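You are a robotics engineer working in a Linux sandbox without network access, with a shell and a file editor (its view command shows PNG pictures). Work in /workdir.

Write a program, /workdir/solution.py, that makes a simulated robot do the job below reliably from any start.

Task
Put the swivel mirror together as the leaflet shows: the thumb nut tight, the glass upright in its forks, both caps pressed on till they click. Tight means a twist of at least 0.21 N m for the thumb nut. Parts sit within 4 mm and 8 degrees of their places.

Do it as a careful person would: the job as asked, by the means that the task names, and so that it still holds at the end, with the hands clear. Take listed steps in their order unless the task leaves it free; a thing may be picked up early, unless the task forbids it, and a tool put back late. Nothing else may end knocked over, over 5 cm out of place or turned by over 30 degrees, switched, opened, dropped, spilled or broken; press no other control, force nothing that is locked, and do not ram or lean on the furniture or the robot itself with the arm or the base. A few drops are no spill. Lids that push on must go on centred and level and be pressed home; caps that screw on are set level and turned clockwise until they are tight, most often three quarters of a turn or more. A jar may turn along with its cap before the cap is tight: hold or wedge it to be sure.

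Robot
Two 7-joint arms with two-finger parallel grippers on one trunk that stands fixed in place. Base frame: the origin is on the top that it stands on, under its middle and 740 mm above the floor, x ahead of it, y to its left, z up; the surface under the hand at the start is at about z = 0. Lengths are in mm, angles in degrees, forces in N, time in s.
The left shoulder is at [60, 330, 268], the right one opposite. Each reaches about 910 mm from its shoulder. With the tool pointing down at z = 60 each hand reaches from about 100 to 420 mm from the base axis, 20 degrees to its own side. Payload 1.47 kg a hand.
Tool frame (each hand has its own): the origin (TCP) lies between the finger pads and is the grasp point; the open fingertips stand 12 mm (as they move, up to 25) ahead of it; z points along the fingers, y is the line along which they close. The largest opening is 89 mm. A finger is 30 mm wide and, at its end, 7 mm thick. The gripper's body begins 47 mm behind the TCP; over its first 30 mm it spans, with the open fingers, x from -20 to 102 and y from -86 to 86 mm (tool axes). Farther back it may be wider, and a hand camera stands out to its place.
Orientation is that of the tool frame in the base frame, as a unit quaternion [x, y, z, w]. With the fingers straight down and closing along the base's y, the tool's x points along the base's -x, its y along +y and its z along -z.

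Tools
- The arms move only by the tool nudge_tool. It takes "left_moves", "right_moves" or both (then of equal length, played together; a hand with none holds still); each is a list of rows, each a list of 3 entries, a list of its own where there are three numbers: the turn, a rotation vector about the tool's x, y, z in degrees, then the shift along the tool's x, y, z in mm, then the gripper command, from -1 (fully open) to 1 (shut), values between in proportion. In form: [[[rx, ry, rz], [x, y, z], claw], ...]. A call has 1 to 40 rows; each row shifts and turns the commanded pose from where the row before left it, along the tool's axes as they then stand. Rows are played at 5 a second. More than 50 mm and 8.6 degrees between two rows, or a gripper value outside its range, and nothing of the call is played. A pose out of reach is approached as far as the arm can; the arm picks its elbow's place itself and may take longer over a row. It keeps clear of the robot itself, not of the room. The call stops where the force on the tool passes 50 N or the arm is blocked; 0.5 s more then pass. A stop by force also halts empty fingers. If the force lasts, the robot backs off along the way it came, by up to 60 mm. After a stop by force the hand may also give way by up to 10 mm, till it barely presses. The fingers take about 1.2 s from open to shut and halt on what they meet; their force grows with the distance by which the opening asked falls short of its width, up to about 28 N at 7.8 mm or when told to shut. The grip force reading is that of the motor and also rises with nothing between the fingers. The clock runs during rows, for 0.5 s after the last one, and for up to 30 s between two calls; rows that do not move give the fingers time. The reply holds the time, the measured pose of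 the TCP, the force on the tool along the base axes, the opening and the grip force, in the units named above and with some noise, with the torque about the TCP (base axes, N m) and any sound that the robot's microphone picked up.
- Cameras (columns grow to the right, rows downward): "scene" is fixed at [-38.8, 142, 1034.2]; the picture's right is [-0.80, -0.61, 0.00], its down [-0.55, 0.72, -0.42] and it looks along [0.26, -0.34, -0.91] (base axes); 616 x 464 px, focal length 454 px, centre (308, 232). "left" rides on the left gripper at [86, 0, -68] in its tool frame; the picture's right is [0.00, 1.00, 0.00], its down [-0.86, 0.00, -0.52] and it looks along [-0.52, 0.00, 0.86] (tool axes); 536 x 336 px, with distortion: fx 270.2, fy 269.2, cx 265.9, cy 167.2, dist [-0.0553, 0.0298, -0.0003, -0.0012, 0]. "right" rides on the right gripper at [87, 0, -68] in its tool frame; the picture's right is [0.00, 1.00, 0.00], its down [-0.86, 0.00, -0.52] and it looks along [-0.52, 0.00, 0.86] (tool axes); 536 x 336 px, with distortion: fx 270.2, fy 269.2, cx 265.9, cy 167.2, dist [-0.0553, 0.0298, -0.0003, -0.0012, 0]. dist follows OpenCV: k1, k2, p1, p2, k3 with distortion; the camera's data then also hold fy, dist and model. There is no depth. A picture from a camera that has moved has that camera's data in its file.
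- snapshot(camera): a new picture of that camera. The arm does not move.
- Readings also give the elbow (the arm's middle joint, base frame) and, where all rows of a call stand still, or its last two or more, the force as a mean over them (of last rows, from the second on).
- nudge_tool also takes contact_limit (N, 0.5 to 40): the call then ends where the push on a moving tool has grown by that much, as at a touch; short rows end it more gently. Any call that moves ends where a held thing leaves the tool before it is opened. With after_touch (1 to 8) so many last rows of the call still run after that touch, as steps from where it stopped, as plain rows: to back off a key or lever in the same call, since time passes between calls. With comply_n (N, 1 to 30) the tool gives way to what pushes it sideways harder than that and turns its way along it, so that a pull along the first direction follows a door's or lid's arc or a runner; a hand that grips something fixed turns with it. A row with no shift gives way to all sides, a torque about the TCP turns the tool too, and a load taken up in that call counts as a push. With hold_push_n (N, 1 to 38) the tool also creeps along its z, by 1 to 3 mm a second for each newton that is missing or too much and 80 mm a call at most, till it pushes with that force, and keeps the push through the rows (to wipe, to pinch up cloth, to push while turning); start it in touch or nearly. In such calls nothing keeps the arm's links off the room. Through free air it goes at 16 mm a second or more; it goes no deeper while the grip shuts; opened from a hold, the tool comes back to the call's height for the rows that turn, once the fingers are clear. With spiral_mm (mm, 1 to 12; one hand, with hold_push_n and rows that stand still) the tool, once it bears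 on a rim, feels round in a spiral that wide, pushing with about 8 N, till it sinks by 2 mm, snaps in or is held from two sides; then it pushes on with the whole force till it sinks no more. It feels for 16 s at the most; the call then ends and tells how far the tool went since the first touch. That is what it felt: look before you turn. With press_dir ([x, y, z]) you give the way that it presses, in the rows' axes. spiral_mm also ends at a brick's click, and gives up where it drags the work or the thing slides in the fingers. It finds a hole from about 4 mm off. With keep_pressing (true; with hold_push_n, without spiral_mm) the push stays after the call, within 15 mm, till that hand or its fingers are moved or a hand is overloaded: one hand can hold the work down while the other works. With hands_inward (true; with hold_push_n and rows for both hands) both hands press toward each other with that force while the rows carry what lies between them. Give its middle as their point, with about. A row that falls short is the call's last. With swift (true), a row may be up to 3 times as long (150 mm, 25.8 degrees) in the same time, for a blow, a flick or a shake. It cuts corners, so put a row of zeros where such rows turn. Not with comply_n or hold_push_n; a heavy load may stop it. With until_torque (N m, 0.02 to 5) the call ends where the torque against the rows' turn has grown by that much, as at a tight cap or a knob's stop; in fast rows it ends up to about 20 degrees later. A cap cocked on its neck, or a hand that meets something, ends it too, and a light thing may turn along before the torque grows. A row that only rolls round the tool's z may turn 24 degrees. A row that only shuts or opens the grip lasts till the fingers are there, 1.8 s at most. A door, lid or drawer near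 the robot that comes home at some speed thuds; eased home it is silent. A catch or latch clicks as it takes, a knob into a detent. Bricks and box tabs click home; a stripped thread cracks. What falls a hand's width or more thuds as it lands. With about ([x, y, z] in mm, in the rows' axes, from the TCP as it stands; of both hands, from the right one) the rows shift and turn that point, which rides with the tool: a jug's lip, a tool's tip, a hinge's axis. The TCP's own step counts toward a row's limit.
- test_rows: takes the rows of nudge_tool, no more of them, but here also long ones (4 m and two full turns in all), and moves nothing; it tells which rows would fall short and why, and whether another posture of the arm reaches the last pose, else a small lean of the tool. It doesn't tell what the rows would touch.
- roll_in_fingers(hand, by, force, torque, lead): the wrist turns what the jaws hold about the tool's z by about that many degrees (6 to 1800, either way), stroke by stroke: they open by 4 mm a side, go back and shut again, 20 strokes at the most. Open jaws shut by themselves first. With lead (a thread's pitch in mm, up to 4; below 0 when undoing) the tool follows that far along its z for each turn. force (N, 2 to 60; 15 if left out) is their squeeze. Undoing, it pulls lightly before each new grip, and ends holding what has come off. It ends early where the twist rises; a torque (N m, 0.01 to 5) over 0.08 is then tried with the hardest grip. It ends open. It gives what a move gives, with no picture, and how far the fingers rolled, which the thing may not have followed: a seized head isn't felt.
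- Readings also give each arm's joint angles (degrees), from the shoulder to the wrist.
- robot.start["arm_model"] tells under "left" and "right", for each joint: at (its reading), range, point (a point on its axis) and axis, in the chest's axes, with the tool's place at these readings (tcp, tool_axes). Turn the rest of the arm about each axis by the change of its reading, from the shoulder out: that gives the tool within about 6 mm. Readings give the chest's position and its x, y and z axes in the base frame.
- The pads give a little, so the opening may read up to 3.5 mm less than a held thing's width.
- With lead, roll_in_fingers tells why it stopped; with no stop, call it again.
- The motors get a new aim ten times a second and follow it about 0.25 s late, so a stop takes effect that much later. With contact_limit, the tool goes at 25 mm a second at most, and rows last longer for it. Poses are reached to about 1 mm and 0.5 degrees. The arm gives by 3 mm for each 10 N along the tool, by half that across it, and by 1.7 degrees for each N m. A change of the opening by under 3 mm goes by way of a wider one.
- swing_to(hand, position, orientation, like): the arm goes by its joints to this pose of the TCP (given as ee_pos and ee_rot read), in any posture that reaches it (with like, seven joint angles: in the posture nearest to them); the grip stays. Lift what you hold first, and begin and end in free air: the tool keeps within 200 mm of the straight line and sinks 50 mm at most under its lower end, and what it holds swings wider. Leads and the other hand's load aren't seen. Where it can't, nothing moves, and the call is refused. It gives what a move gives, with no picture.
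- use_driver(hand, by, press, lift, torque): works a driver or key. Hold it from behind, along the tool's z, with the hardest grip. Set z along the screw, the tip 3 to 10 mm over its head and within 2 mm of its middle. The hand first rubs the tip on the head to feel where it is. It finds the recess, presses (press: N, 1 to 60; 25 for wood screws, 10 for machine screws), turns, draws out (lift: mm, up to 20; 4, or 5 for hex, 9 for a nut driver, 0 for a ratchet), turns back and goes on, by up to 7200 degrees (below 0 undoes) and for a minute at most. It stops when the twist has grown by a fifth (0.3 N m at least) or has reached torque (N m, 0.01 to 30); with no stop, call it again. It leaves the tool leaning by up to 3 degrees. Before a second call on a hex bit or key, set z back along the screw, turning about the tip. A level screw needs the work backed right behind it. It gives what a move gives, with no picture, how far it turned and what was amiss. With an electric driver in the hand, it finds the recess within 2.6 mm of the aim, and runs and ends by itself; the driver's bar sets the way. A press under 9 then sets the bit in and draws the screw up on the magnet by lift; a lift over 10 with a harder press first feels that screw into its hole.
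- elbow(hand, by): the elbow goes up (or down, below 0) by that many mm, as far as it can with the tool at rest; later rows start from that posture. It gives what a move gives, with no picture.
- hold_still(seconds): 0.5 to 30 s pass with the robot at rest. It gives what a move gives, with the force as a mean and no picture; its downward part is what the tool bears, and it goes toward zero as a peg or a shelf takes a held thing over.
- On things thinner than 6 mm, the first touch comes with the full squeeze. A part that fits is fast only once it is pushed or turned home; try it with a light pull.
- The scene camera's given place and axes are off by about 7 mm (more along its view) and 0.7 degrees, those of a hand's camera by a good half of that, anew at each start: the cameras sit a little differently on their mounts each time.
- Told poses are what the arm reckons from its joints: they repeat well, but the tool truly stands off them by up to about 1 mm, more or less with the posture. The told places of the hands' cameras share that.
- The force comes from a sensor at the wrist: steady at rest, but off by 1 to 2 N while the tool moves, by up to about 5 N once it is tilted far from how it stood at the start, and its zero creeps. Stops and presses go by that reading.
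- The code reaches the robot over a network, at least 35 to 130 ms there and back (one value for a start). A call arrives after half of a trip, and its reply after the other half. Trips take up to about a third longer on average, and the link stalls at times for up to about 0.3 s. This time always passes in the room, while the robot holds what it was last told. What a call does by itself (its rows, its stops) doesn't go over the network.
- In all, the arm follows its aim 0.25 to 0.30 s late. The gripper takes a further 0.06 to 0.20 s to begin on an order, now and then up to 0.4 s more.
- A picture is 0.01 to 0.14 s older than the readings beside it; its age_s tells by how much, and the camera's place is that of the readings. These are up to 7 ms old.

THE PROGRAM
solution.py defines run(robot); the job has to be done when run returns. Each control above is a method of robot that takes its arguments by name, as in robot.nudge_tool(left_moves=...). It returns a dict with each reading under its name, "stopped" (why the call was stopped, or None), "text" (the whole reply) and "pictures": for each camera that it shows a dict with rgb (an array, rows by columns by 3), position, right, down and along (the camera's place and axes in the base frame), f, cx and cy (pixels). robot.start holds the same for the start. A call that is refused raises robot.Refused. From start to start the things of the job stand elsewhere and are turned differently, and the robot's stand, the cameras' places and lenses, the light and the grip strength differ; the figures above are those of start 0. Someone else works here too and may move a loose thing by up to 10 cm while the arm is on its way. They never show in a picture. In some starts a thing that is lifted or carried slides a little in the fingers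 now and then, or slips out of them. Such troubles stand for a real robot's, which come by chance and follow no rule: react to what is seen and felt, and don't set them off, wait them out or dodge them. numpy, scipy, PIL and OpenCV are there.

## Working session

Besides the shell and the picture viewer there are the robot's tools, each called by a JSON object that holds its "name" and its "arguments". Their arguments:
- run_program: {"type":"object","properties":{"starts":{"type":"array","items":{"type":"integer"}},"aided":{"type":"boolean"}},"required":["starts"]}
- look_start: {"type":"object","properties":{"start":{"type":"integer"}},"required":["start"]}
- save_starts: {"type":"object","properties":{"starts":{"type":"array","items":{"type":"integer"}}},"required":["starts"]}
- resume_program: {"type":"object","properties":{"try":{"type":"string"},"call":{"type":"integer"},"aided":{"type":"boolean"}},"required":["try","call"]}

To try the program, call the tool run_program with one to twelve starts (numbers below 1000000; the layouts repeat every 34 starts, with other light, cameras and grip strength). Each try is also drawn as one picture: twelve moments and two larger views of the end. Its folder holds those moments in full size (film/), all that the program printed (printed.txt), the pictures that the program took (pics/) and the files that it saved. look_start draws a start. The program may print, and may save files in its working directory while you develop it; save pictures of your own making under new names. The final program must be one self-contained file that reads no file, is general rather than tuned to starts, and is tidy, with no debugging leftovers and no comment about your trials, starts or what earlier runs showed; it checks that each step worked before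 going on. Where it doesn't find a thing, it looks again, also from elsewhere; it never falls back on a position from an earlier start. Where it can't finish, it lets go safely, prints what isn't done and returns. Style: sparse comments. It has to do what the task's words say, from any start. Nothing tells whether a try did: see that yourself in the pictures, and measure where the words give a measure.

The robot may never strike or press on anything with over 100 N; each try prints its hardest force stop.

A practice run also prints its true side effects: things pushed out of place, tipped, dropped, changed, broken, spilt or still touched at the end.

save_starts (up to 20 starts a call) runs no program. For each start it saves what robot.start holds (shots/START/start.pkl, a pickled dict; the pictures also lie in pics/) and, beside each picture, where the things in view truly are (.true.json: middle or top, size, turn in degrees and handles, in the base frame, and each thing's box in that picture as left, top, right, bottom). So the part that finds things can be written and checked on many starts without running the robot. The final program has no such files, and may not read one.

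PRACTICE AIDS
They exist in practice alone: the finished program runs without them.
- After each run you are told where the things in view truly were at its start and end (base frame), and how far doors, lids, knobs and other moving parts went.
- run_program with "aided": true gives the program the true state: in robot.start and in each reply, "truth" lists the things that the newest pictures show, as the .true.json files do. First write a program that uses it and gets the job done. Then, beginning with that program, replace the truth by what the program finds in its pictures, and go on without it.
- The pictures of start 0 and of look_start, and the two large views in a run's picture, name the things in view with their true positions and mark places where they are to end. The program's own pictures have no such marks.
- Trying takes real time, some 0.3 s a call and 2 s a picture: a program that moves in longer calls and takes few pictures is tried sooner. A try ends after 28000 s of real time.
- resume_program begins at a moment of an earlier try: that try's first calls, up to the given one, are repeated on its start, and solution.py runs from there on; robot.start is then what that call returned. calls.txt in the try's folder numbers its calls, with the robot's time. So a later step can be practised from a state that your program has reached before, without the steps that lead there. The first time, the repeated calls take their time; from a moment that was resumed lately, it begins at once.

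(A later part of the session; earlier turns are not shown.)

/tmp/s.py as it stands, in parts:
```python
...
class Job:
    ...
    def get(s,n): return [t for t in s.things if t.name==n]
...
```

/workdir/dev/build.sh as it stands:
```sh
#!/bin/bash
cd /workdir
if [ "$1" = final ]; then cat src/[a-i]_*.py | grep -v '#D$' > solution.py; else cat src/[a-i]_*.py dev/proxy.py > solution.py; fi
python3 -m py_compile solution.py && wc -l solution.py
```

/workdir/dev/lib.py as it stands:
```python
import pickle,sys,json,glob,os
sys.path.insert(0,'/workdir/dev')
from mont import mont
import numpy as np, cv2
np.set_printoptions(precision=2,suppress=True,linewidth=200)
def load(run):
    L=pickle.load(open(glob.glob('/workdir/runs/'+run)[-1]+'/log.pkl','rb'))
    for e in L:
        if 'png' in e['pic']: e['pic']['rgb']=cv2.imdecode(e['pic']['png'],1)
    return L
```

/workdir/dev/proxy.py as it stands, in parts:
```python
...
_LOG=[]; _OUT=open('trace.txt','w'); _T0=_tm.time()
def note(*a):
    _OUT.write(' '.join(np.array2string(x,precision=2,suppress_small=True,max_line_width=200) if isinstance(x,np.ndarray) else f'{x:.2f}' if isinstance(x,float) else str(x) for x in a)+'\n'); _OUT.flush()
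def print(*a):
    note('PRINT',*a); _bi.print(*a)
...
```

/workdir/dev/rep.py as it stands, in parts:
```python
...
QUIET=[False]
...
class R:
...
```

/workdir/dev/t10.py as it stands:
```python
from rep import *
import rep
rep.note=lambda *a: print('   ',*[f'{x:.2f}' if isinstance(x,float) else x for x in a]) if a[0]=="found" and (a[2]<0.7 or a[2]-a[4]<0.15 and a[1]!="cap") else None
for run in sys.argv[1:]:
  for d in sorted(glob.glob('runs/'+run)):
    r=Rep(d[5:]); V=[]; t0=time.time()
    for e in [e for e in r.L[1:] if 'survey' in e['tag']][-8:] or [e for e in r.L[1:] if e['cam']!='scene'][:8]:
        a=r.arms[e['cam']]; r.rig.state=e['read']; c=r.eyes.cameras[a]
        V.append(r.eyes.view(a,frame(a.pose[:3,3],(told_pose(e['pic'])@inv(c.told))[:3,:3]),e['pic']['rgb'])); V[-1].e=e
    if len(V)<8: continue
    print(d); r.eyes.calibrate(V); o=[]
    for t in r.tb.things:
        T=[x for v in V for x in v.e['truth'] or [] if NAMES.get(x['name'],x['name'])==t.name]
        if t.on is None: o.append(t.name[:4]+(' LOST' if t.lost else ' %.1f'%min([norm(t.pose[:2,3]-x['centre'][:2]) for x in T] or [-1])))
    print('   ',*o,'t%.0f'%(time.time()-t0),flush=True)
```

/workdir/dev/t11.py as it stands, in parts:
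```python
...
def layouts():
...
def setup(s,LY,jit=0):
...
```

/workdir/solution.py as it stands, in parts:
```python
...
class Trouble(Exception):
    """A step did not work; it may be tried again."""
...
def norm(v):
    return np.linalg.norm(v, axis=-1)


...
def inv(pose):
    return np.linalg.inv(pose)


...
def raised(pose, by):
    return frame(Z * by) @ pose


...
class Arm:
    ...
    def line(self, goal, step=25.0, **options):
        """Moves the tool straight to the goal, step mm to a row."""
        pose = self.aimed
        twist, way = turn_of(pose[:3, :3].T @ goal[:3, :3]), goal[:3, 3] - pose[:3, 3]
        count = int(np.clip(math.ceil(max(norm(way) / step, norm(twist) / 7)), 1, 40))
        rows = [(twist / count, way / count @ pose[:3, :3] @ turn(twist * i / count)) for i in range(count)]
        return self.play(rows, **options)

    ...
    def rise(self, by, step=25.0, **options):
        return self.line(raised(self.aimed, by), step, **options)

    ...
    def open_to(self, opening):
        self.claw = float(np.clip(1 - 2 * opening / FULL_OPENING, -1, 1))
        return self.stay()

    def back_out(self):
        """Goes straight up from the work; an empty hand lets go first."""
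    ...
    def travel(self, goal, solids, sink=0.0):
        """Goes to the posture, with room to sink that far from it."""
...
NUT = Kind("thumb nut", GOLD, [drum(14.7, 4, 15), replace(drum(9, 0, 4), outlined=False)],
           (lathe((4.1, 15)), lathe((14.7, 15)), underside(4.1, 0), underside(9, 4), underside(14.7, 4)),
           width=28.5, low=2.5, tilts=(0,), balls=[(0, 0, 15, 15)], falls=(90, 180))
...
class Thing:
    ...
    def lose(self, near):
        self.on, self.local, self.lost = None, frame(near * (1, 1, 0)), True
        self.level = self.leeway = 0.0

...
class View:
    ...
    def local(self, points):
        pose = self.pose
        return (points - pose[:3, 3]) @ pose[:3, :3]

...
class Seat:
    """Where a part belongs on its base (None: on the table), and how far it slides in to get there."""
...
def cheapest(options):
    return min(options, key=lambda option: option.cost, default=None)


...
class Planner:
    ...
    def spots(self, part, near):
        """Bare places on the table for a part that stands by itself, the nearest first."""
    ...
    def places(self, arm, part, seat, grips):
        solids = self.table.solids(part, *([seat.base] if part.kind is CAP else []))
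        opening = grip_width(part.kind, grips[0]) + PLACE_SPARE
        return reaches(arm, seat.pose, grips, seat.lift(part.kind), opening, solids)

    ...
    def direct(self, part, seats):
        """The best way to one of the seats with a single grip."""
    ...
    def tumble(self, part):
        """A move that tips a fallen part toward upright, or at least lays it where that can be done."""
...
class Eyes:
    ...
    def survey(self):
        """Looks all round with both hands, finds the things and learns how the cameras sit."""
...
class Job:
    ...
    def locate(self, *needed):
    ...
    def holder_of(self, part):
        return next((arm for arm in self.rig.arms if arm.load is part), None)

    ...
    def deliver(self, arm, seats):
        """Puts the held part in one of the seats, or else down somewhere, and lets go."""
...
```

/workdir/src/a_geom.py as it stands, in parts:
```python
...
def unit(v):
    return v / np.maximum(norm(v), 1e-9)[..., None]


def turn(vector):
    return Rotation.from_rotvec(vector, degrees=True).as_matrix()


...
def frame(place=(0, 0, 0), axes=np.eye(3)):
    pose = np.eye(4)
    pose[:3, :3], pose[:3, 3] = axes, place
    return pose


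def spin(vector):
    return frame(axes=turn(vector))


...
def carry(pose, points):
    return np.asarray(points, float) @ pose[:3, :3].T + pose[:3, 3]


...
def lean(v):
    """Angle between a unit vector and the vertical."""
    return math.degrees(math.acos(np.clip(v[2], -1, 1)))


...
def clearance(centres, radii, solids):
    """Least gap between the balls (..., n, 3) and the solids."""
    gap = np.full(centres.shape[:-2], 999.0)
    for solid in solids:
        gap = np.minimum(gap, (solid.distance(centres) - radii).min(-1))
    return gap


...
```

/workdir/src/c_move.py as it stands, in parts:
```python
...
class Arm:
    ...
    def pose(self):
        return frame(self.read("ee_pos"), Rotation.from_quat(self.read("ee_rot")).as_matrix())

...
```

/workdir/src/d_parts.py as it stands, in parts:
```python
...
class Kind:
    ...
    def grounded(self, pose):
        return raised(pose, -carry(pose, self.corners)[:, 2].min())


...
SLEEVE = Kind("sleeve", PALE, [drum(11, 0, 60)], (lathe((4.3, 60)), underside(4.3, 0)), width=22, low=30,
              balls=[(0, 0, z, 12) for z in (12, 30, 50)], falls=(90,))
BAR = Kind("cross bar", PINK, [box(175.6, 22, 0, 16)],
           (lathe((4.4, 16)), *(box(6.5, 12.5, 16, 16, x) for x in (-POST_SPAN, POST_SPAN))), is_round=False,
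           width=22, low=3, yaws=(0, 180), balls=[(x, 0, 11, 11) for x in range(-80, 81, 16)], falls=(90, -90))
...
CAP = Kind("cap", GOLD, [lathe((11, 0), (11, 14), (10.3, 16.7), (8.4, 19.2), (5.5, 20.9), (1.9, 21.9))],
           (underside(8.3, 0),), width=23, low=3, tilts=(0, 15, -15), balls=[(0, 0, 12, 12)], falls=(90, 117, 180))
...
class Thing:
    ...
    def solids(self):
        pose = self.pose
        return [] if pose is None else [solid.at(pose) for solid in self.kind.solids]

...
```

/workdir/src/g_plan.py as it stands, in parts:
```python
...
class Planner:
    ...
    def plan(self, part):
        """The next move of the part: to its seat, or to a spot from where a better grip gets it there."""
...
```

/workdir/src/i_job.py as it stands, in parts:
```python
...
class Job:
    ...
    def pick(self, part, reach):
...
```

```bash
cd /workdir && cat > dev/t25.py <<'EOF'
from t11 import *
import rep
rep.QUIET[0]=True
LY=layouts()
for s in eval(sys.argv[1]):
    f,j=setup(s,LY); tb=j.table; pl=j.planner; rg=np.random.default_rng(s); o=[]
    for part,ang in (tb.sleeve,90),(tb.bar,90),(tb.nut,180),(tb.caps[0],rg.choice([90,117,180])):
        sv=part.local
        while True:
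            p=frame((rg.uniform(100,700),rg.uniform(-500,500),0),turn(Z*rg.uniform(0,360)))@part.kind.grounded(spin(X*ang))
            if clearance(np.vstack(np.linspace(carry(p,part.kind.corners),p[:3,3],6)),0,tb.solids(part)+j.rig.body)>1: break
        part.local=p; w=part.name[:5]+str(p[:2,3].round()); t0=time.time()
        for k in range(5):
            pn=pl.plan(part)
            if not pn.pick: w+=' NONE'; break
            L=lean(pn.seat.pose[:3,2]); w+=' %s%.0f>%.0f/%.0f'%(pn.pick.arm.name[0],np.degrees(np.arcsin((part.pose@pn.pick.grip)[2,0])),L,pn.cost)
            if min(L,180-L if part.kind in(BAR,SLEEVE) else 180)<45: break
            P=pn.seat.pose; R=turn(unit(np.cross(P[:3,2],Z))*(L-min((90,117 if part.kind is CAP else 90,180),key=lambda a:abs(a-L))))
            part.local=part.kind.grounded(frame(P[:3,3],R@P[:3,:3]))
        part.local=sv; o.append(w+' t%.0f'%(time.time()-t0))
    print(s,' | '.join(o),flush=True)
EOF
OMP_NUM_THREADS=1 python3 dev/t25.py "range(0,10)" & OMP_NUM_THREADS=1 python3 dev/t25.py "range(10,20)" > /tmp/o2 2>&1; wait; cat /tmp/o2
```

```text
0 sleev[ 262. -459.] r-33>2/4 t0 | cross[588. 413.] l-15>144/9 t1 | thumb[538.  44.] NONE t0 | cap[ 590. -497.] r-33>92/17 r-33>2/5 t3
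1 sleev[ 670. -356.] r-33>178/3 t0 | cross[346.  50.] r-15>36/10 t1 | thumb[552.  38.] l55>92/18 r-33>2/4 t3 | cap[ 573. -197.] r-33>29/9 t0
2 sleev[279. 314.] l-33>2/4 t1 | cross[ 437. -350.] r-32>36/9 t1 | thumb[680. 183.] NONE t0 | cap[ 212. -154.] l-33>92/17 l-33>2/5 t7
3 sleev[156. -67.] r-33>2/4 t1 | cross[196. 235.] l-32>36/9 t4 | thumb[452. 238.] l-33>92/16 l-33>2/4 t2 | cap[271. 149.] l-33>92/18 r-33>2/5 t4
4 sleev[407. 476.] l-33>2/4 t0 | cross[573. 484.] l15>36/10 t1 | thumb[465. 205.] l-33>92/16 l-33>2/4 t2 | cap[ 499. -367.] NONE t0
5 sleev[585.  15.] NONE t0 | cross[ 132. -117.] l-15>144/10 t2 | thumb[ 127. -451.] r-33>92/17 r-33>2/5 t7 | cap[ 491. -265.] r-33>92/17 r-33>2/4 t3
6 sleev[ 306. -131.] l0>90/31 r-33>2/3 t1 | cross[692. 133.] l15>144/10 t1 | thumb[298. 180.] r-33>92/17 l-33>2/5 t6 | cap[687. 327.] l-33>29/9 t0
7 sleev[638. 276.] NONE t0 | cross[280. 374.] l0>144/12 t3 | thumb[593. 297.] NONE t0 | cap[ 282. -222.] r-33>92/17 l55>2/4 t5
8 sleev[ 692. -181.] NONE t0 | cross[ 245. -243.] l42>36/10 t2 | thumb[216. 314.] l-33>92/17 r-33>2/4 t9 | cap[254.  91.] r55>92/17 l-33>2/5 t2
9 sleev[272. 103.] r-33>2/6 t1 | cross[530. 415.] l15>36/10 t1 | thumb[ 651. -473.] r55>92/16 r-33>2/4 t2 | cap[ 391. -435.] r-33>29/9 t0
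10 sleev[225. 328.] NONE t0 | cross[ 408. -364.] r-15>36/9 t1 | thumb[605. -74.] r-33>92/17 r-33>2/4 t3 | cap[552. 327.] NONE t0
11 sleev[400. 101.] r-33>178/7 t1 | cross[189. 428.] l-15>144/12 t3 | thumb[178. 448.] l-33>92/17 l-33>2/5 t6 | cap[ 265. -362.] r30>90/31 r-33>2/5 t2
12 sleev[ 668. -311.] r0>90/29 l55>178/3 t1 | cross[169. 396.] l42>144/15 t5 | thumb[102.  41.] r-33>92/18 l-33>2/5 t8 | cap[255. -83.] r-33>29/12 t1
13 sleev[613. 311.] NONE t0 | cross[102. 410.] NONE t0 | thumb[272. 314.] r55>92/19 l55>2/4 t5 | cap[363. 318.] NONE t0
14 sleev[317. 203.] l55>178/4 t1 | cross[ 548. -436.] r-15>144/10 t1 | thumb[ 542. -101.] NONE t0 | cap[431. -79.] l55>2/4 t0
15 sleev[ 589. -156.] NONE t0 | cross[307. -43.] l-15>36/9 t1 | thumb[569. 344.] l-33>92/16 l-33>2/4 t3 | cap[ 665. -482.] r55>92/18 r55>2/5 t5
16 sleev[ 473. -478.] r-33>178/4 t0 | cross[ 612. -456.] r-15>36/10 t1 | thumb[515. 459.] l-33>92/16 l-33>2/4 t1 | cap[ 498. -336.] r0>117/29 r-33>29/9 t1
17 sleev[197.  58.] l-33>178/4 t1 | cross[ 229. -114.] l-15>36/9 t1 | thumb[467. 236.] l-33>92/16 r55>2/4 t3 | cap[441. 109.] r-33>92/16 r-33>2/4 t3
18 sleev[682.  64.] r-33>2/3 t0 | cross[446. -25.] r-32>36/9 t1 | thumb[288. 236.] l-33>92/17 r-33>2/5 t7 | cap[633. 448.] l55>92/17 l-33>2/4 t2
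19 sleev[ 656. -226.] r-33>178/3 t0 | cross[ 423. -188.] r0>36/10 t1 | thumb[657. -63.] r-33>92/17 r-33>2/4 t3 | cap[468. 214.] l55>29/10 t0
```

```bash
cd /workdir && sed -i "s/w+=' NONE'; break/w+=' NONE'+str([(t.name,round(float(clearance(np.linspace(p[:3,3],p[:3,3]+Z*250,20),0,t.solids)))) for t in tb.things if t is not part and clearance(np.linspace(p[:3,3],p[:3,3]+Z*250,20),0,t.solids)<50]+[round(float(clearance(p[None,:3,3],0,x))) for x in (tb.wall,j.rig.body)]); break/" dev/t25.py; (OMP_NUM_THREADS=1 python3 dev/t25.py "[0,2,4,5,7,8,10,13,14,15]" | grep -o "[a-z]*\[[^]]*\] NONE[^|]*"; OMP_NUM_THREADS=1 python3 dev/t10.py "016_*" ) & OMP_NUM_THREADS=1 timeout 560 python3 dev/t11.py "range(34)" > /tmp/o2 2>&1; wait; cat /tmp/o2
```

```text
thumb[538.  44.] NONE[('leaflet', 0), 188, 486] t0 
thumb[680. 183.] NONE[('leaflet', -2), 96, 573] t0 
cap[ 499. -367.] NONE[('leaflet', -1), 196, 377] t0
sleev[585.  15.] NONE[('leaflet', -2), 163, 533] t0 
sleev[638. 276.] NONE[('leaflet', -1), 179, 517] t0 
thumb[593. 297.] NONE[('leaflet', 0), 158, 470] t0 
sleev[ 692. -181.] NONE[('leaflet', -1), 54, 586] t0 
sleev[225. 328.] NONE[143, 101] t0 
cap[552. 327.] NONE[('leaflet', 0), 144, 428] t0
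sleev[613. 311.] NONE[('leaflet', 1), 144, 489] t0 
cross[102. 410.] NONE[44, 27] t0 
cap[363. 318.] NONE[('leaflet', -1), 137, 239] t0
thumb[ 542. -101.] NONE[('leaflet', -3), 155, 469] t0 
sleev[ 589. -156.] NONE[('leaflet', -1), 191, 494] t0 
runs/016_start102
    found post holder 0.85 next 0.74 [ 202.96 -371.52    0.  ] 83.32
    found post holder 0.88 next 0.74 [ 203.88 -372.67    0.  ] 82.57
    foot 0.8 post 0.1 glas 0.6 leaf 2.9 dish 0.0 slee 0.1 cros 0.4 thum 0.6 cap 1.3 cap 0.1 t7
runs/016_start103
    found post holder 0.84 next 0.70 [685.26  12.65   0.  ] 150.11
    foot 0.6 post -1.0 glas 1.0 leaf 5.1 dish 0.4 slee 0.3 cros 0.5 thum 0.5 cap 1.0 cap 0.5 t7
runs/016_start109
    found post holder 0.82 next 0.70 [666.11 -96.82   0.  ] -164.72
    foot 0.5 post 0.9 glas -1.0 leaf 2.8 dish 1.0 slee 0.4 cros 0.6 thum 0.6 cap 0.3 cap 1.1 t8
runs/016_start114
    found post holder 0.76 next 0.74 [ 469.2  -387.21    0.  ] 146.54
    found post holder 0.89 next 0.81 [ 470.22 -386.78    0.  ] 146.08
    foot 0.4 post 0.3 glas 0.5 leaf 6.6 dish 1.4 slee 0.1 cros 0.5 thum 0.1 cap 0.5 cap 0.7 t7
runs/016_start115
    found post holder 0.92 next 0.79 [ 647.05 -208.96    0.  ] -173.87
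    found cap 0.65 next 0.87 [827.03 198.66   0.  ] 174.80
    foot 2.1 post 2.4 glas -1.0 leaf 4.6 dish 2.4 slee 2.0 cros 1.7 thum 1.8 cap 2.1 cap 3.6 t8
runs/016_start116
    found post holder 0.84 next 0.77 [ 251.84 -234.24    0.  ] 110.54
    found post holder 0.92 next 0.79 [ 252.74 -235.39    0.  ] 110.94
    foot 0.6 post 1.4 glas 1.8 leaf 3.0 dish 2.9 slee 2.0 cros 1.7 thum 0.7 cap 2.2 cap 0.9 t8
runs/016_start117
    found post holder 0.86 next 0.77 [ 221.91 -294.45    0.  ] 72.82
    found post holder 0.91 next 0.78 [ 222.11 -295.6     0.  ] 72.92
    found foot 0.70 next 0 [ 162. -130.    0.] 0.00
    foot 1.9 post 2.3 glas 2.5 leaf 2.0 dish 1.1 slee 0.5 cros 0.4 thum 1.3 cap 1.4 cap 1.7 t9
runs/016_start118
    found post holder 0.76 next 0.68 [ 164.31 -189.5    -0.  ] 88.81
    found cross bar 0.67 next 0 [366.36 413.29  -0.  ] 64.51
    found foot 0.70 next 0 [ 418. -118.    0.] 0.00
    foot 1.3 post 0.5 glas 0.3 leaf 2.2 dish 0.6 slee 0.7 cros 0.3 thum 0.1 cap 0.9 cap 1.4 t8
runs/016_start119
    found post holder 0.85 next 0.74 [ 392.12 -255.97    0.  ] 103.27
    foot 0.9 post 1.7 glas 1.4 leaf 7.4 dish 0.0 slee 0.8 cros 0.8 thum 0.3 cap 2.3 cap 1.4 t8
runs/016_start120
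    found post holder 0.84 next 0.78 [ 220.82 -451.37    0.  ] 61.19
    found post holder 0.87 next 0.74 [ 219.47 -450.85   -0.  ] 61.08
    foot 0.7 post -1.0 glas 0.7 leaf 5.0 dish 0.7 slee 0.7 cros 0.8 thum 0.9 cap 1.2 cap 1.2 t7
runs/016_start121
    found post holder 0.85 next 0.73 [220.96   0.81   0.  ] 87.55
    found post holder 0.88 next 0.74 [221.78  -0.23   0.  ] 87.59
    foot 0.8 post -1.0 glas 1.6 leaf 6.2 dish 0.5 slee 0.2 cros 1.1 thum 1.0 cap 0.7 cap 0.7 t9
runs/016_start122
    found post holder 0.77 next 0.65 [155.91  97.85   0.  ] 121.03
    found thumb nut 0.94 next 0.79 [ 80.09 424.08   0.  ] 163.48
    foot 0.8 post -1.0 glas 0.5 leaf 6.5 dish 0.3 slee 0.9 cros 0.7 thum 0.4 cap 0.6 cap 0.3 t9
0 thum:l30/16 relay[370.  10.] post:r30/6 post:r-15/5 cap:r-15/8 n 42 q1 86 t44
1 slee:r30/7 thum:r42/17 relay[290.  70.] post:l15/4 cap:r55/18 relay[450.  70.] n 52 q1 97 t43
2 cap:r15/7 n 41 q1 70 t25
3 cros:l15/7 post:r30/6 post:r-15/5 n 42 q1 70 t45
4 post:r-32/8 post:r30/6 cap:r-32/19 relay[350. -70.] n 33 q1 94 t81
5 cros:l-15/7 n 40 q1 70 t26
6 n 32 q1 76 t14
7 glas:r30/5 n 44 q1 141 t28
8 cros:l-15/7 n 37 q1 80 t19
9 slee:l15/5 thum:l-15/15 relay[330. 430.] n 35 q1 54 t18
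10 glas:l15/5 cap:l-15/6 n 48 q1 79 t22
11 cros:l-15/7 thum:r0/13 n 42 q1 74 t29
12 thum:r30/16 relay[310.  90.] n 37 q1 102 t38
13 glas:l30/5 cap:l15/7 n 39 q1 83 t18
14 slee:l-15/6 cap:r30/17 relay[210. 170.] n 40 q1 108 t56
15 slee:l-15/7 post:r15/4 post:r-15/5 n 35 q1 87 t29
16 post:r15/4 post:r30/5 n 35 q1 78 t22
```

```bash
cd /workdir && cat > dev/tumble.py <<'EOF'

def run(robot):
    job=Job(robot); tb,eyes,pl,rig=job.table,job.eyes,job.planner,job.rig
    rg=np.random.default_rng(int(abs(robot.start['left_ee_pos'][1])*10))
    eyes.survey()
    N={'foot':'mirror foot','dish':'trinket dish','sleeve':'stem sleeve','post':'fork post','glass':'round mirror','cap':'post cap'}
    def truth(part):
        T=[t for t in _LOG[-1]['truth'] if t['name']==N.get(part.name,part.name)]
        t=min(T,key=lambda t:norm(np.array(t['centre'])-part.pose[:3,3])) if T else {}
        note('SEEN',part.name,carry(part.pose,Z*part.kind.height/2),lean(part.pose[:3,2]),'true',t.get('centre'),t.get('tilt'))
    def move(part):
        plan=pl.tumble(part)
        if plan.pick is None: raise Trouble('no plan')
        note('TUMBLE',part.name,plan.pick.arm.name,plan.cost,'tilt',math.degrees(math.asin((part.pose@plan.pick.grip)[2,0])),'to',plan.seat.pose[:3,3],lean(plan.seat.pose[:3,2]))
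        job.pick(part,plan.pick); job.deliver(plan.pick.arm,[plan.seat])
    def upset(part):
        global tumbles
        if part.kind in (NUT,CAP):
            real=tumbles; F=frame(Z*part.kind.solids[0].pose[2,3]*2,turn(X*180))
            def fake(kind,pose):
                for c,g,l in real(kind,pose@F): yield c,F@g,l@F
            tumbles=fake
            try:
                for k in range(3 if part.kind is NUT else 1+(rg.random()<0.4)):
                    if lean(part.pose[:3,2])>150: break
                    move(part); job.locate(part); truth(part)
            finally: tumbles=real
            return
        for k in range(3):
            plan=pl.direct(part,pl.spots(part,np.array([330.,0,0]))[:2])
            if plan.pick is None: return
            arm=plan.pick.arm; job.pick(part,plan.pick)
            for ang,h in ((80,30),(80,50),(70,50)) if part.kind is BAR else ((35,0),):
                seat=Seat(None,plan.seat.local@raised(part.kind.grounded(spin(X*ang)),h),0)
                G=[spin(seat.pose[2,:3]*y)@spin(Z*z)@inv(arm.load_pose) for y in range(0,360,30) for z in ((0,180) if part.kind is BAR else range(0,360,45))]
                reach=cheapest(pl.places(arm,part,seat,G))
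                if np.isfinite(reach.cost): break
            arm.travel(reach.posture,tb.solids()); top=arm.aimed; arm.line(seat.pose@reach.grip,5); arm.load=None; arm.open_to(50); arm.line(arm.aimed@frame(Z*-30)); arm.rise(40); part.lose(seat.pose[:3,3])
            job.locate(part); truth(part)
            if lean(part.pose[:3,2])>45: return
    def right(part):
        for k in range(7):
            job.locate(part); arm=job.holder_of(part)
            if arm: job.deliver(arm,[]); part.lost=True; continue
            truth(part)
            if lean(part.pose[:3,2])<45: return
            move(part)
    for part in [tb.nut,tb.caps[0],tb.bar,tb.sleeve]:
        note('UPSET',part.name)
        try:
            job.locate(part); upset(part)
        except Trouble as e: print(e)
        note('RIGHT',part.name)
        for k in range(3):
            try:
                for a in rig.arms: a.back_out()
                right(part); break
            except Trouble as e:
                print(e)
                if 'nowhere' in str(e): break
EOF
cat src/[a-i]_*.py dev/tumble.py dev/proxy.py > solution.py; python3 -m py_compile solution.py; (OMP_NUM_THREADS=1 nohup python3 dev/t11.py "range(17,34)" > /tmp/o11 2>&1 &)
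```

```text
(no output)
```

{"name": "run_program", "arguments": {"starts": [102,103,104,105,108,109,110,111], "aided": true}}

```text
start 102: the program ran to its end; ended at 1055 s after 621 calls; force stops 0; side effects: model bar on the floor; picture: runs/018_start102/film.png
truly, at the start (base frame, mm): mirror foot middle [203.0, -139.0, 62.0], turned -161.0 degrees; trinket dish middle [308.0, 195.0, 9.0], turned 119.0 degrees; stem sleeve middle [77.0, -95.0, 30.0], turned 19.0 degrees; cross bar middle [378.0, -71.0, 8.0], turned -124.0 degrees; fork post middle [207.0, -341.0, 61.0], turned -97.0 degrees; fork post middle [199.0, -404.0, 61.0], turned -97.0 degrees; round mirror middle [347.0, -440.0, 64.0], turned -83.0 degrees; post cap middle [205.0, -263.0, 11.0], turned 102.0 degrees; post cap middle [415.0, -367.0, 11.0], turned -47.0 degrees; leaflet middle [604.0, -66.0, 133.0], turned -86.0 degrees; mirror holder middle [348.0, -440.0, 15.0], turned -83.0 degrees
truly, at the end (base frame, mm): mirror foot middle [203.0, -139.0, 62.0], turned -161.0 degrees; trinket dish middle [308.0, 195.0, 9.0], turned 119.0 degrees; stem sleeve middle [291.0, 10.0, 30.0], turned -131.0 degrees; fork post middle [207.0, -341.0, 61.0], turned -97.0 degrees; fork post middle [199.0, -404.0, 61.0], turned -97.0 degrees; round mirror middle [347.0, -440.0, 64.0], turned -83.0 degrees; thumb nut middle [160.0, 202.0, 8.0], turned 27.0 degrees; post cap middle [541.0, -433.0, 11.0], turned -165.0 degrees; post cap middle [415.0, -367.0, 11.0], turned -47.0 degrees; leaflet middle [606.0, -66.0, 133.0], turned -86.0 degrees
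the thumb nut is not where it was
the cross bar is nowhere to be seen
the cross bar is nowhere to be seen

start 103: the program ran to its end; ended at 1165 s after 694 calls; force stops 0; side effects: model bar on the floor; picture: runs/018_start103/film.png
truly, at the start (base frame, mm): mirror foot middle [470.0, -102.0, 62.0], turned 56.0 degrees; trinket dish middle [255.0, -143.0, 9.0], turned 87.0 degrees; stem sleeve middle [145.0, -207.0, 30.0], turned 164.0 degrees; cross bar middle [293.0, 34.0, 8.0], turned 67.0 degrees; fork post middle [657.0, 30.0, 61.0], turned -31.0 degrees; fork post middle [712.0, -3.0, 61.0], turned -31.0 degrees; round mirror middle [612.0, 135.0, 64.0], turned 9.0 degrees; thumb nut middle [103.0, 43.0, 8.0], turned -14.0 degrees; post cap middle [870.0, -37.0, 11.0], turned 178.0 degrees; post cap middle [591.0, -170.0, 11.0], turned -58.0 degrees; leaflet middle [425.0, 320.0, 133.0], turned -5.0 degrees; mirror holder middle [613.0, 135.0, 15.0], turned 9.0 degrees; post holder middle [685.0, 13.0, 9.0], turned -31.0 degrees
truly, at the end (base frame, mm): mirror foot middle [470.0, -102.0, 62.0], turned 56.0 degrees; trinket dish middle [255.0, -143.0, 9.0], turned 87.0 degrees; stem sleeve middle [201.0, 130.0, 30.0], turned -48.0 degrees; cross bar middle [366.0, -526.0, -729.0], turned -153.0 degrees; fork post middle [657.0, 30.0, 61.0], turned -31.0 degrees; fork post middle [712.0, -3.0, 61.0], turned -31.0 degrees; round mirror middle [612.0, 135.0, 64.0], turned 9.0 degrees; thumb nut middle [441.0, 71.0, 8.0], turned 69.0 degrees; post cap middle [672.0, -280.0, 11.0], turned -126.0 degrees; post cap middle [591.0, -170.0, 11.0], turned -58.0 degrees; leaflet middle [427.0, 334.0, 133.0], turned -8.0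 degrees; mirror holder middle [613.0, 135.0, 15.0], turned 9.0 degrees
the cross bar is nowhere to be seen
the cross bar is nowhere to be seen

start 104: the program ran to its end; ended at 772 s after 395 calls; force stops 0; side effects: none; picture: runs/018_start104/film.png
truly, at the start (base frame, mm): mirror foot middle [451.0, 133.0, 62.0], turned 77.0 degrees; trinket dish middle [190.0, 198.0, 9.0], turned -153.0 degrees; stem sleeve middle [369.0, 339.0, 30.0], turned 60.0 degrees; cross bar middle [462.0, 365.0, 8.0], turned 90.0 degrees; fork post middle [260.0, 54.0, 61.0], turned -115.0 degrees; fork post middle [232.0, -3.0, 61.0], turned -115.0 degrees; round mirror middle [480.0, -65.0, 64.0], turned -62.0 degrees; thumb nut middle [318.0, 147.0, 8.0], turned 46.0 degrees; post cap middle [113.0, -171.0, 11.0], turned -48.0 degrees; post cap middle [297.0, -321.0, 11.0], turned 141.0 degrees; mirror holder middle [480.0, -66.0, 15.0], turned -62.0 degrees; post holder middle [246.0, 25.0, 9.0], turned -115.0 degrees; leaflet middle [655.0, 147.0, 133.0], turned -86.0 degrees; clipboard middle [630.0, -380.0, 9.0], turned -96.0 degrees
truly, at the end (base frame, mm): mirror foot middle [451.0, 133.0, 62.0], turned 77.0 degrees; trinket dish middle [190.0, 198.0, 9.0], turned -153.0 degrees; stem sleeve middle [401.0, -202.0, 30.0], turned -163.0 degrees; cross bar middle [266.0, -478.0, 8.0], turned 18.0 degrees; fork post middle [260.0, 54.0, 61.0], turned -115.0 degrees; fork post middle [232.0, -3.0, 61.0], turned -115.0 degrees; round mirror middle [480.0, -65.0, 64.0], turned -62.0 degrees; thumb nut middle [337.0, -87.0, 8.0], turned -63.0 degrees; post cap middle [113.0, -171.0, 11.0], turned -48.0 degrees; post cap middle [389.0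, -321.0, 11.0], turned 171.0 degrees; mirror holder middle [480.0, -66.0, 15.0], turned -62.0 degrees; post holder middle [246.0, 25.0, 9.0], turned -115.0 degrees; clipboard middle [630.0, -380.0, 9.0], turned -96.0 degrees; leaflet middle [655.0, 147.0, 133.0], turned -86.0 degrees

start 105: the program ran to its end; ended at 704 s after 387 calls; force stops 0; side effects: none; picture: runs/018_start105/film.png
truly, at the start (base frame, mm): mirror foot middle [421.0, -253.0, 62.0], turned 114.0 degrees; trinket dish middle [312.0, -3.0, 9.0], turned 87.0 degrees; stem sleeve middle [186.0, -16.0, 30.0], turned -100.0 degrees; cross bar middle [230.0, 251.0, 8.0], turned 105.0 degrees; fork post middle [198.0, -323.0, 61.0], turned -85.0 degrees; fork post middle [204.0, -387.0, 61.0], turned -85.0 degrees; round mirror middle [391.0, -470.0, 64.0], turned -89.0 degrees; thumb nut middle [458.0, 62.0, 8.0], turned 145.0 degrees; post cap middle [258.0, -252.0, 11.0], turned -132.0 degrees; post cap middle [301.0, -461.0, 11.0], turned -20.0 degrees; mirror holder middle [391.0, -470.0, 15.0], turned -89.0 degrees; post holder middle [201.0, -355.0, 9.0], turned -85.0 degrees; leaflet middle [674.0, -207.0, 133.0], turned -94.0 degrees
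truly, at the end (base frame, mm): mirror foot middle [421.0, -253.0, 62.0], turned 114.0 degrees; trinket dish middle [312.0, -3.0, 9.0], turned 87.0 degrees; stem sleeve middle [209.0, -139.0, 30.0], turned -96.0 degrees; cross bar middle [230.0, 210.0, 8.0], turned 82.0 degrees; fork post middle [198.0, -323.0, 61.0], turned -85.0 degrees; fork post middle [204.0, -387.0, 61.0], turned -85.0 degrees; round mirror middle [391.0, -470.0, 64.0], turned -89.0 degrees; thumb nut middle [459.0, 161.0, 8.0], turned 46.0 degrees; post cap middle [258.0, -252.0, 11.0], turned -132.0 degrees; post cap middle [264.0, -568.0, 11.0], turned -65.0 degrees; post holder middle [201.0, -355.0, 9.0], turned -85.0 degrees
the cross bar slipped out of the left hand

start 108: the program ran to its end; ended at 630 s after 354 calls; force stops 0; side effects: none; picture: runs/018_start108/film.png
truly, at the start (base frame, mm): mirror foot middle [342.0, -298.0, 62.0], turned 87.0 degrees; trinket dish middle [283.0, -58.0, 9.0], turned -21.0 degrees; stem sleeve middle [397.0, 231.0, 30.0], turned -106.0 degrees; cross bar middle [271.0, 116.0, 8.0], turned -157.0 degrees; fork post middle [155.0, -281.0, 61.0], turned -84.0 degrees; fork post middle [161.0, -345.0, 61.0], turned -84.0 degrees; round mirror middle [366.0, -481.0, 64.0], turned -71.0 degrees; thumb nut middle [415.0, -42.0, 8.0], turned 175.0 degrees; post cap middle [409.0, -593.0, 11.0], turned -177.0 degrees; post cap middle [255.0, -480.0, 11.0], turned 109.0 degrees; leaflet middle [665.0, -193.0, 133.0], turned -88.0 degrees; mirror holder middle [367.0, -481.0, 15.0], turned -71.0 degrees
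truly, at the end (base frame, mm): mirror foot middle [342.0, -298.0, 62.0], turned 87.0 degrees; trinket dish middle [283.0, -58.0, 9.0], turned -21.0 degrees; stem sleeve middle [530.0, 150.0, 30.0], turned -40.0 degrees; cross bar middle [271.0, 116.0, 8.0], turned -157.0 degrees; fork post middle [155.0, -281.0, 61.0], turned -84.0 degrees; fork post middle [161.0, -345.0, 61.0], turned -84.0 degrees; round mirror middle [366.0, -481.0, 64.0], turned -71.0 degrees; thumb nut middle [439.0, 61.0, 8.0], turned 83.0 degrees; post cap middle [409.0, -593.0, 11.0], turned -177.0 degrees; post cap middle [143.0, -497.0, 11.0], turned -111.0 degrees; post holder middle [158.0, -313.0, 9.0], turned -84.0 degrees; mirror holder middle [367.0, -481.0, 15.0], turned -71.0 degrees; leaflet middle [665.0, -193.0, 133.0], turned -88.0 degrees
the cap is not where it was
the cross bar slipped out of the left hand

start 109: the program ran to its end; ended at 748 s after 403 calls; force stops 0; side effects: none; picture: runs/018_start109/film.png
truly, at the start (base frame, mm): mirror foot middle [450.0, 21.0, 62.0], turned -92.0 degrees; trinket dish middle [495.0, -167.0, 9.0], turned 123.0 degrees; stem sleeve middle [260.0, -21.0, 30.0], turned 55.0 degrees; cross bar middle [234.0, 101.0, 8.0], turned -27.0 degrees; fork post middle [633.0, -106.0, 61.0], turned 15.0 degrees; fork post middle [694.0, -90.0, 61.0], turned 15.0 degrees; round mirror middle [824.0, 19.0, 64.0], turned 10.0 degrees; thumb nut middle [301.0, -137.0, 8.0], turned -84.0 degrees; post cap middle [568.0, -5.0, 11.0], turned -169.0 degrees; post cap middle [677.0, 22.0, 11.0], turned 34.0 degrees; leaflet middle [587.0, 311.0, 133.0], turned 1.0 degrees; post holder middle [664.0, -98.0, 9.0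], turned 15.0 degrees
truly, at the end (base frame, mm): mirror foot middle [450.0, 21.0, 62.0], turned -92.0 degrees; trinket dish middle [495.0, -167.0, 9.0], turned 123.0 degrees; stem sleeve middle [162.0, -71.0, 30.0], turned -122.0 degrees; cross bar middle [291.0, -343.0, 8.0], turned 91.0 degrees; fork post middle [633.0, -106.0, 61.0], turned 15.0 degrees; fork post middle [694.0, -90.0, 61.0], turned 15.0 degrees; round mirror middle [824.0, 19.0, 64.0], turned 10.0 degrees; thumb nut middle [260.0, -258.0, 8.0], turned 177.0 degrees; post cap middle [568.0, -5.0, 11.0], turned -169.0 degrees; post cap middle [658.0, -249.0, 11.0], turned 86.0 degrees; leaflet middle [587.0, 311.0, 133.0], turned 1.0 degrees
the thumb nut slipped out of the right hand
the cross bar slipped out of the left hand
the sleeve slipped out of the left hand

start 110: the program ran to its end; ended at 529 s after 304 calls; force stops 0; side effects: none; picture: runs/018_start110/film.png
truly, at the start (base frame, mm): mirror foot middle [192.0, -99.0, 62.0], turned 71.0 degrees; trinket dish middle [391.0, -46.0, 9.0], turned -131.0 degrees; stem sleeve middle [345.0, 192.0, 30.0], turned 128.0 degrees; cross bar middle [178.0, 148.0, 8.0], turned -51.0 degrees; fork post middle [288.0, -313.0, 61.0], turned -88.0 degrees; fork post middle [290.0, -377.0, 61.0], turned -88.0 degrees; round mirror middle [439.0, -340.0, 64.0], turned -82.0 degrees; thumb nut middle [417.0, 305.0, 8.0], turned 118.0 degrees; post cap middle [377.0, -409.0, 11.0], turned -154.0 degrees; post cap middle [216.0, -417.0, 11.0], turned -115.0 degrees; leaflet middle [621.0, -80.0, 133.0], turned -95.0 degrees; mirror holder middle [439.0, -340.0, 15.0], turned -82.0 degrees; post holder middle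 [289.0, -345.0, 9.0], turned -88.0 degrees; clipboard middle [630.0, -580.0, 9.0], turned -96.0 degrees
truly, at the end (base frame, mm): mirror foot middle [192.0, -99.0, 62.0], turned 71.0 degrees; trinket dish middle [391.0, -46.0, 9.0], turned -131.0 degrees; stem sleeve middle [430.0, 120.0, 30.0], turned -3.0 degrees; cross bar middle [312.0, 393.0, 8.0], turned -120.0 degrees; fork post middle [288.0, -313.0, 61.0], turned -88.0 degrees; fork post middle [290.0, -377.0, 61.0], turned -88.0 degrees; round mirror middle [439.0, -340.0, 64.0], turned -82.0 degrees; thumb nut middle [526.0, 307.0, 8.0], turned 101.0 degrees; post cap middle [377.0, -409.0, 11.0], turned -154.0 degrees; post cap middle [166.0, -387.0, 11.0], turned -52.0 degrees; leaflet middle [621.0, -80.0, 133.0], turned -95.0 degrees; mirror holder middle [439.0, -340.0, 15.0], turned -82.0 degrees
the thumb nut slipped out of the left hand
the cap slipped out of the right hand

start 111: the program ran to its end; ended at 686 s after 361 calls; force stops 0; side effects: none; picture: runs/018_start111/film.png
truly, at the start (base frame, mm): mirror foot middle [254.0, 254.0, 62.0], turned 37.0 degrees; trinket dish middle [186.0, 600.0, 9.0], turned 4.0 degrees; stem sleeve middle [431.0, 367.0, 30.0], turned 149.0 degrees; cross bar middle [342.0, 520.0, 8.0], turned 87.0 degrees; fork post middle [298.0, 72.0, 61.0], turned -96.0 degrees; fork post middle [292.0, 8.0, 61.0], turned -96.0 degrees; round mirror middle [455.0, -53.0, 64.0], turned -64.0 degrees; thumb nut middle [183.0, 466.0, 8.0], turned -50.0 degrees; post cap middle [312.0, -273.0, 11.0], turned -66.0 degrees; post cap middle [374.0, 18.0, 11.0], turned -7.0 degrees; mirror holder middle [456.0, -53.0, 15.0], turned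 -64.0 degrees; post holder middle [295.0, 40.0, 9.0], turned -96.0 degrees; leaflet middle [657.0, 114.0, 133.0], turned -90.0 degrees; clipboard middle [630.0, -280.0, 9.0], turned -96.0 degrees
truly, at the end (base frame, mm): mirror foot middle [254.0, 254.0, 62.0], turned 37.0 degrees; trinket dish middle [186.0, 600.0, 9.0], turned 4.0 degrees; stem sleeve middle [351.0, -141.0, 30.0], turned 29.0 degrees; cross bar middle [441.0, 620.0, 8.0], turned 0.0 degrees; fork post middle [298.0, 72.0, 61.0], turned -96.0 degrees; fork post middle [292.0, 8.0, 61.0], turned -96.0 degrees; round mirror middle [455.0, -53.0, 64.0], turned -64.0 degrees; thumb nut middle [538.0, 439.0, 8.0], turned -49.0 degrees; post cap middle [312.0, -273.0, 11.0], turned -66.0 degrees; post cap middle [440.0, 130.0, 11.0], turned -97.0 degrees; mirror holder middle [456.0, -53.0, 15.0], turned -64.0 degrees; post holder middle [295.0, 40.0, 9.0], turned -96.0 degrees; leaflet middle [657.0, 114.0, 133.0], turned -90.0 degrees; clipboard middle [630.0, -280.0, 9.0], turned -96.0 degrees
the thumb nut is not where it was
the thumb nut is not where it was
the left arm has no clear way
```

```bash
cd /workdir; dev/build.sh; cat /tmp/o11; for s in 102 103 104 105 108 109 110 111; do echo "== $s"; grep -E "^(UPSET|RIGHT|TUMBLE|SEEN|PRINT|Trace)" runs/018_start$s/trace.txt | sed -E 's/\.[0-9]+//g; s/thumb nut/nut/; s/cross bar/bar/; s/ +/ /g; s/TUMBLE [a-z]+ /T /; s/SEEN [a-z]+ \[[^]]*\]/S/; s/true //' | tr '\n' ';' | sed 's/UPSET/\nUPSET/g'; echo; done
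```

```text
2082 solution.py
17 slee:r15/5 cros:r15/6 n 39 q1 66 t27
18 post:r15/4 post:r15/4 n 40 q1 70 t18
19 thum:l55/40 relay[ 330. -130.] n 47 q1 168 t28
20 thum:l55/24 relay[490. 430.] n 54 q1 109 t85
21 slee:l-15/6 n 36 q1 72 t18
22 slee:r15/5 cros:r15/7 n 39 q1 75 t47
23 post:r15/4 post:r30/6 n 34 q1 75 t88
24 post:r15/4 cap:l15/5 n 38 q1 75 t23
25 glas:l15/3 cap:r55/20 relay[ 590. -310.] n 51 q1 77 t32
26 post:r15/4 post:r15/4 cap:r15/5 n 37 q1 71 t18
27 cap:l-15/6 n 37 q1 82 t60
28 cap:r15/6 n 35 q1 92 t37
29 post:r15/4 cap:r30/16 relay[ 470. -450.] n 39 q1 85 t56
30 glas:l15/3 cap:r30/17 relay[ 530. -210.] n 46 q1 59 t55
31 post:r30/6 post:r15/4 cap:r15/6 n 35 q1 68 t34
32 post:r30/6 post:r-15/5 n 39 q1 74 t42
33 post:r30/6 post:r-15/4 n 42 q1 82 t61
== 102

UPSET nut;T left 17 tilt -33 to [267 350 24] 88;PRINT the nut is not where it was;RIGHT nut;S 0 [160, 202, 8] 0;
UPSET cap;T right 17 tilt -33 to [ 401 -233 19] 88;S 90 [406, -243, 12] 90;RIGHT cap;S 90 [406, -243, 12] 90;T right 4 tilt -33 to [ 400 -239 9] 2;S 180 [419, -206, 11] 180;T left 17 tilt -33 to [ 533 -391 20] 92;S 180 [551, -414, 11] 180;T right 16 tilt -33 to [ 533 -411 20] 92;S 151 [557, -434, 12] 149;T right 16 tilt 42 to [ 544 -440 15 ] 90;S 90 [540, -428, 11] 90;T right 4 tilt -33 to [ 540 -430 9] 2;S 0 [541, -433, 11] 0;
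UPSET bar;S 0 [481, 218, 8] 180;PRINT the bar is nowhere to be seen;RIGHT bar;PRINT the bar is nowhere to be seen;
UPSET sleeve;S 90 [310, 22, 10] 90;RIGHT sleeve;S 90 [310, 22, 10] 90;T right 3 tilt -33 to [291 9 0] 2;S 0 [291, 10, 30] 0;
== 103

UPSET nut;T right 17 tilt -33 to [190 117 24] 88;S 90 [198, 120, 14] 90;T right 4 tilt -33 to [190 120 25] 178;S 180 None None;RIGHT nut;S 180 None None;T left 17 tilt -33 to [432 76 24] 92;S 90 [439, 72, 14] 90;T left 4 tilt -33 to [439 70 6] 2;S 0 [441, 71, 8] 0;
UPSET cap;T right 20 tilt 55 to [ 748 -229 16] 88;S 180 [747, -258, 11] 180;RIGHT cap;S 180 [747, -258, 11] 180;T right 17 tilt 55 to [ 661 -280 16] 92;S 117 [648, -263, 11] 149;T right 8 tilt -33 to [ 644 -281 9] 29;S 180 [674, -286, 11] 180;T right 16 tilt 55 to [ 671 -279 16] 92;S 90 [667, -292, 11] 90;T right 4 tilt -33 to [ 669 -279 9] 2;S 0 [672, -280, 11] 0;
UPSET bar;PRINT the bar is nowhere to be seen;RIGHT bar;PRINT the bar is nowhere to be seen;
UPSET sleeve;S 90 [214, 123, 10] 90;RIGHT sleeve;S 90 [214, 123, 10] 90;T right 3 tilt -33 to [198 129 60] 178;S 0 [201, 130, 30] 0;
== 104

UPSET nut;T right 16 tilt -33 to [ 339 -109 24] 88;S 90 [340, -102, 14] 90;T left 4 tilt -33 to [ 339 -110 25] 178;S 180 None None;RIGHT nut;S 180 None None;T left 16 tilt -33 to [ 339 -100 24] 92;S 0 [337, -87, 8] 0;
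UPSET cap;T right 16 tilt -33 to [ 375 -310 19] 88;S 117 [379, -323, 12] 117;RIGHT cap;S 117 [379, -323, 12] 117;T right 9 tilt 55 to [ 385 -319 6] 29;S 0 [389, -321, 11] 0;
UPSET bar;S 90 [173, -254, 11] 90;RIGHT bar;S 90 [173, -254, 11] 90;T right 9 tilt -32 to [ 261 -474 10] 36;S 0 [266, -478, 8] 0;
UPSET sleeve;S 90 [413, -160, 10] 90;RIGHT sleeve;S 90 [413, -160, 10] 90;T right 4 tilt -33 to [ 400 -200 0] 2;S 0 [401, -202, 30] 0;
== 105

UPSET nut;T right 15 tilt -33 to [465 167 24] 88;S 90 [462, 159, 14] 90;T left 4 tilt -33 to [470 159 25] 178;S 180 [471, 160, 8] 180;RIGHT nut;S 180 [471, 160, 8] 180;T left 15 tilt -33 to [461 163 24] 92;S 90 [468, 161, 14] 90;T left 4 tilt -33 to [459 160 6] 2;S 0 [459, 161, 8] 0;
UPSET cap;T right 17 tilt -33 to [ 255 -569 19] 88;S 180 [263, -547, 11] 180;RIGHT cap;S 180 [263, -547, 11] 180;T right 16 tilt -33 to [ 265 -550 20] 92;S 90 [262, -562, 12] 90;T right 4 tilt 55 to [ 260 -560 5] 2;S 0 [264, -568, 11] 0;
UPSET bar;PRINT the bar slipped out of the left hand;RIGHT bar;S 0 [230, 210, 8] 180;
UPSET sleeve;S 90 [224, -149, 10] 90;RIGHT sleeve;S 90 [224, -149, 10] 90;T left 3 tilt -33 to [ 210 -141 60] 178;S 0 [209, -139, 30] 0;
== 108

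UPSET nut;T left 15 tilt -33 to [ 444 -138 24] 88;S 90 [438, -132, 14] 90;T right 4 tilt -33 to [ 439 -140 25] 178;S 180 None None;RIGHT nut;S 180 None None;T right 16 tilt -33 to [435 51 24] 92;S 90 [438, 59, 14] 90;T right 4 tilt -33 to [439 59 6] 2;S 0 [439, 61, 8] 0;
UPSET cap;T right 17 tilt -33 to [ 170 -485 19] 88;S 90 [160, -487, 12] 90;T right 5 tilt -33 to [ 160 -489 31] 178;PRINT the cap is not where it was;RIGHT cap;S 90 [129, -423, 12] 90;T right 6 tilt 55 to [ 140 -490 5] 2;S 0 [143, -497, 11] 0;
UPSET bar;PRINT the bar slipped out of the left hand;RIGHT bar;S 0 [271, 116, 8] 0;
UPSET sleeve;S 90 [497, 151, 10] 90;RIGHT sleeve;S 90 [497, 151, 10] 90;T left 3 tilt -33 to [531. 149 60] 178;S 0 [530, 150, 30] 0;
== 109

UPSET nut;T left 16 tilt -33 to [ 305 -237 24] 88;S 90 [301, -230, 14] 90;T left 4 tilt 55 to [ 299 -229 23 ] 178;S 0 [302, -230, 8] 0;T right 16 tilt -33 to [ 304 -238 24] 88;PRINT the nut slipped out of the right hand;RIGHT nut;S 180 [269, -254, 8] 180;T right 16 tilt -33 to [ 273 -258 24] 92;S 90 [265, -251, 14] 90;T left 4 tilt -33 to [ 259 -259 6] 2;S 0 [260, -258, 8] 0;
UPSET cap;T left 18 tilt 55 to [ 656 -249 16] 88;S 90 [650, -239, 12] 90;RIGHT cap;S 90 [650, -239, 12] 90;T right 4 tilt -33 to [ 659 -250 9] 2;S 0 [658, -249, 11] 0;
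UPSET bar;S 90 [308, -341, 11] 90;RIGHT bar;S 90 [308, -341, 11] 90;T left 9 tilt 30 to [ 401 -335 10] 36;PRINT the bar slipped out of the left hand;S 0 [291, -343, 8] 180;
UPSET sleeve;PRINT the sleeve slipped out of the left hand;RIGHT sleeve;S 90 [287, -29, 10] 90;T left 3 tilt -33 to [158 -70 60] 178;S 0 [162, -71, 30] 0;
== 110

UPSET nut;T left 15 tilt -33 to [519 307 24] 88;S 90 [510, 309, 14] 90;T left 4 tilt -33 to [520 310 25] 178;PRINT the nut slipped out of the left hand;RIGHT nut;S 0 [526, 307, 8] 0;
UPSET cap;T right 17 tilt -33 to [ 211 -526 19] 88;S 90 [220, -521, 12] 90;RIGHT cap;S 90 [220, -521, 12] 90;T right 4 tilt -33 to [ 210 -529 9] 2;PRINT the cap slipped out of the right hand;S 0 [166, -387, 11] 0;
UPSET bar;S 0 [225, 342, 8] 0;S 0 [319, 375, 8] 0;S 0 [312, 393, 8] 180;RIGHT bar;S 0 [312, 393, 8] 180;
UPSET sleeve;S 90 [403, 131, 10] 90;RIGHT sleeve;S 90 [403, 131, 10] 90;T left 3 tilt -33 to [430 119 60] 178;S 0 [430, 120, 30] 180;
== 111

UPSET nut;T left 16 tilt -33 to [472 480 24] 88;S 90 [472, 491, 14] 90;T left 7 tilt -33 to [469 490 25] 178;S 180 None None;RIGHT nut;S 180 None None;T left 16 tilt -33 to [468 499 24] 92;PRINT the nut is not where it was;S 180 [547, 449, 8] 180;T left 16 tilt -33 to [547 440 24] 92;S 90 [547, 449, 14] 90;T left 4 tilt 55 to [540 440 4] 2;PRINT the nut is not where it was;S 90 [547, 449, 14] 90;T left 4 tilt 55 to [540 440 4] 2;S 0 [538, 439, 8] 0;
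UPSET cap;T right 20 tilt 55 to [447 121 16] 88;S 87 [442, 131, 12] 90;RIGHT cap;S 87 [442, 131, 12] 90;T right 4 tilt -33 to [440 129 8] 0;S 0 [440, 130, 11] 0;
UPSET bar;PRINT the left arm has no clear way;RIGHT bar;S 0 [441, 620, 8] 0;
UPSET sleeve;S 90 [315, -146, 10] 90;RIGHT sleeve;S 90 [315, -146, 10] 90;T right 4 tilt -33 to [ 349 -139 60] 178;S 0 [351, -141, 30] 180;
```

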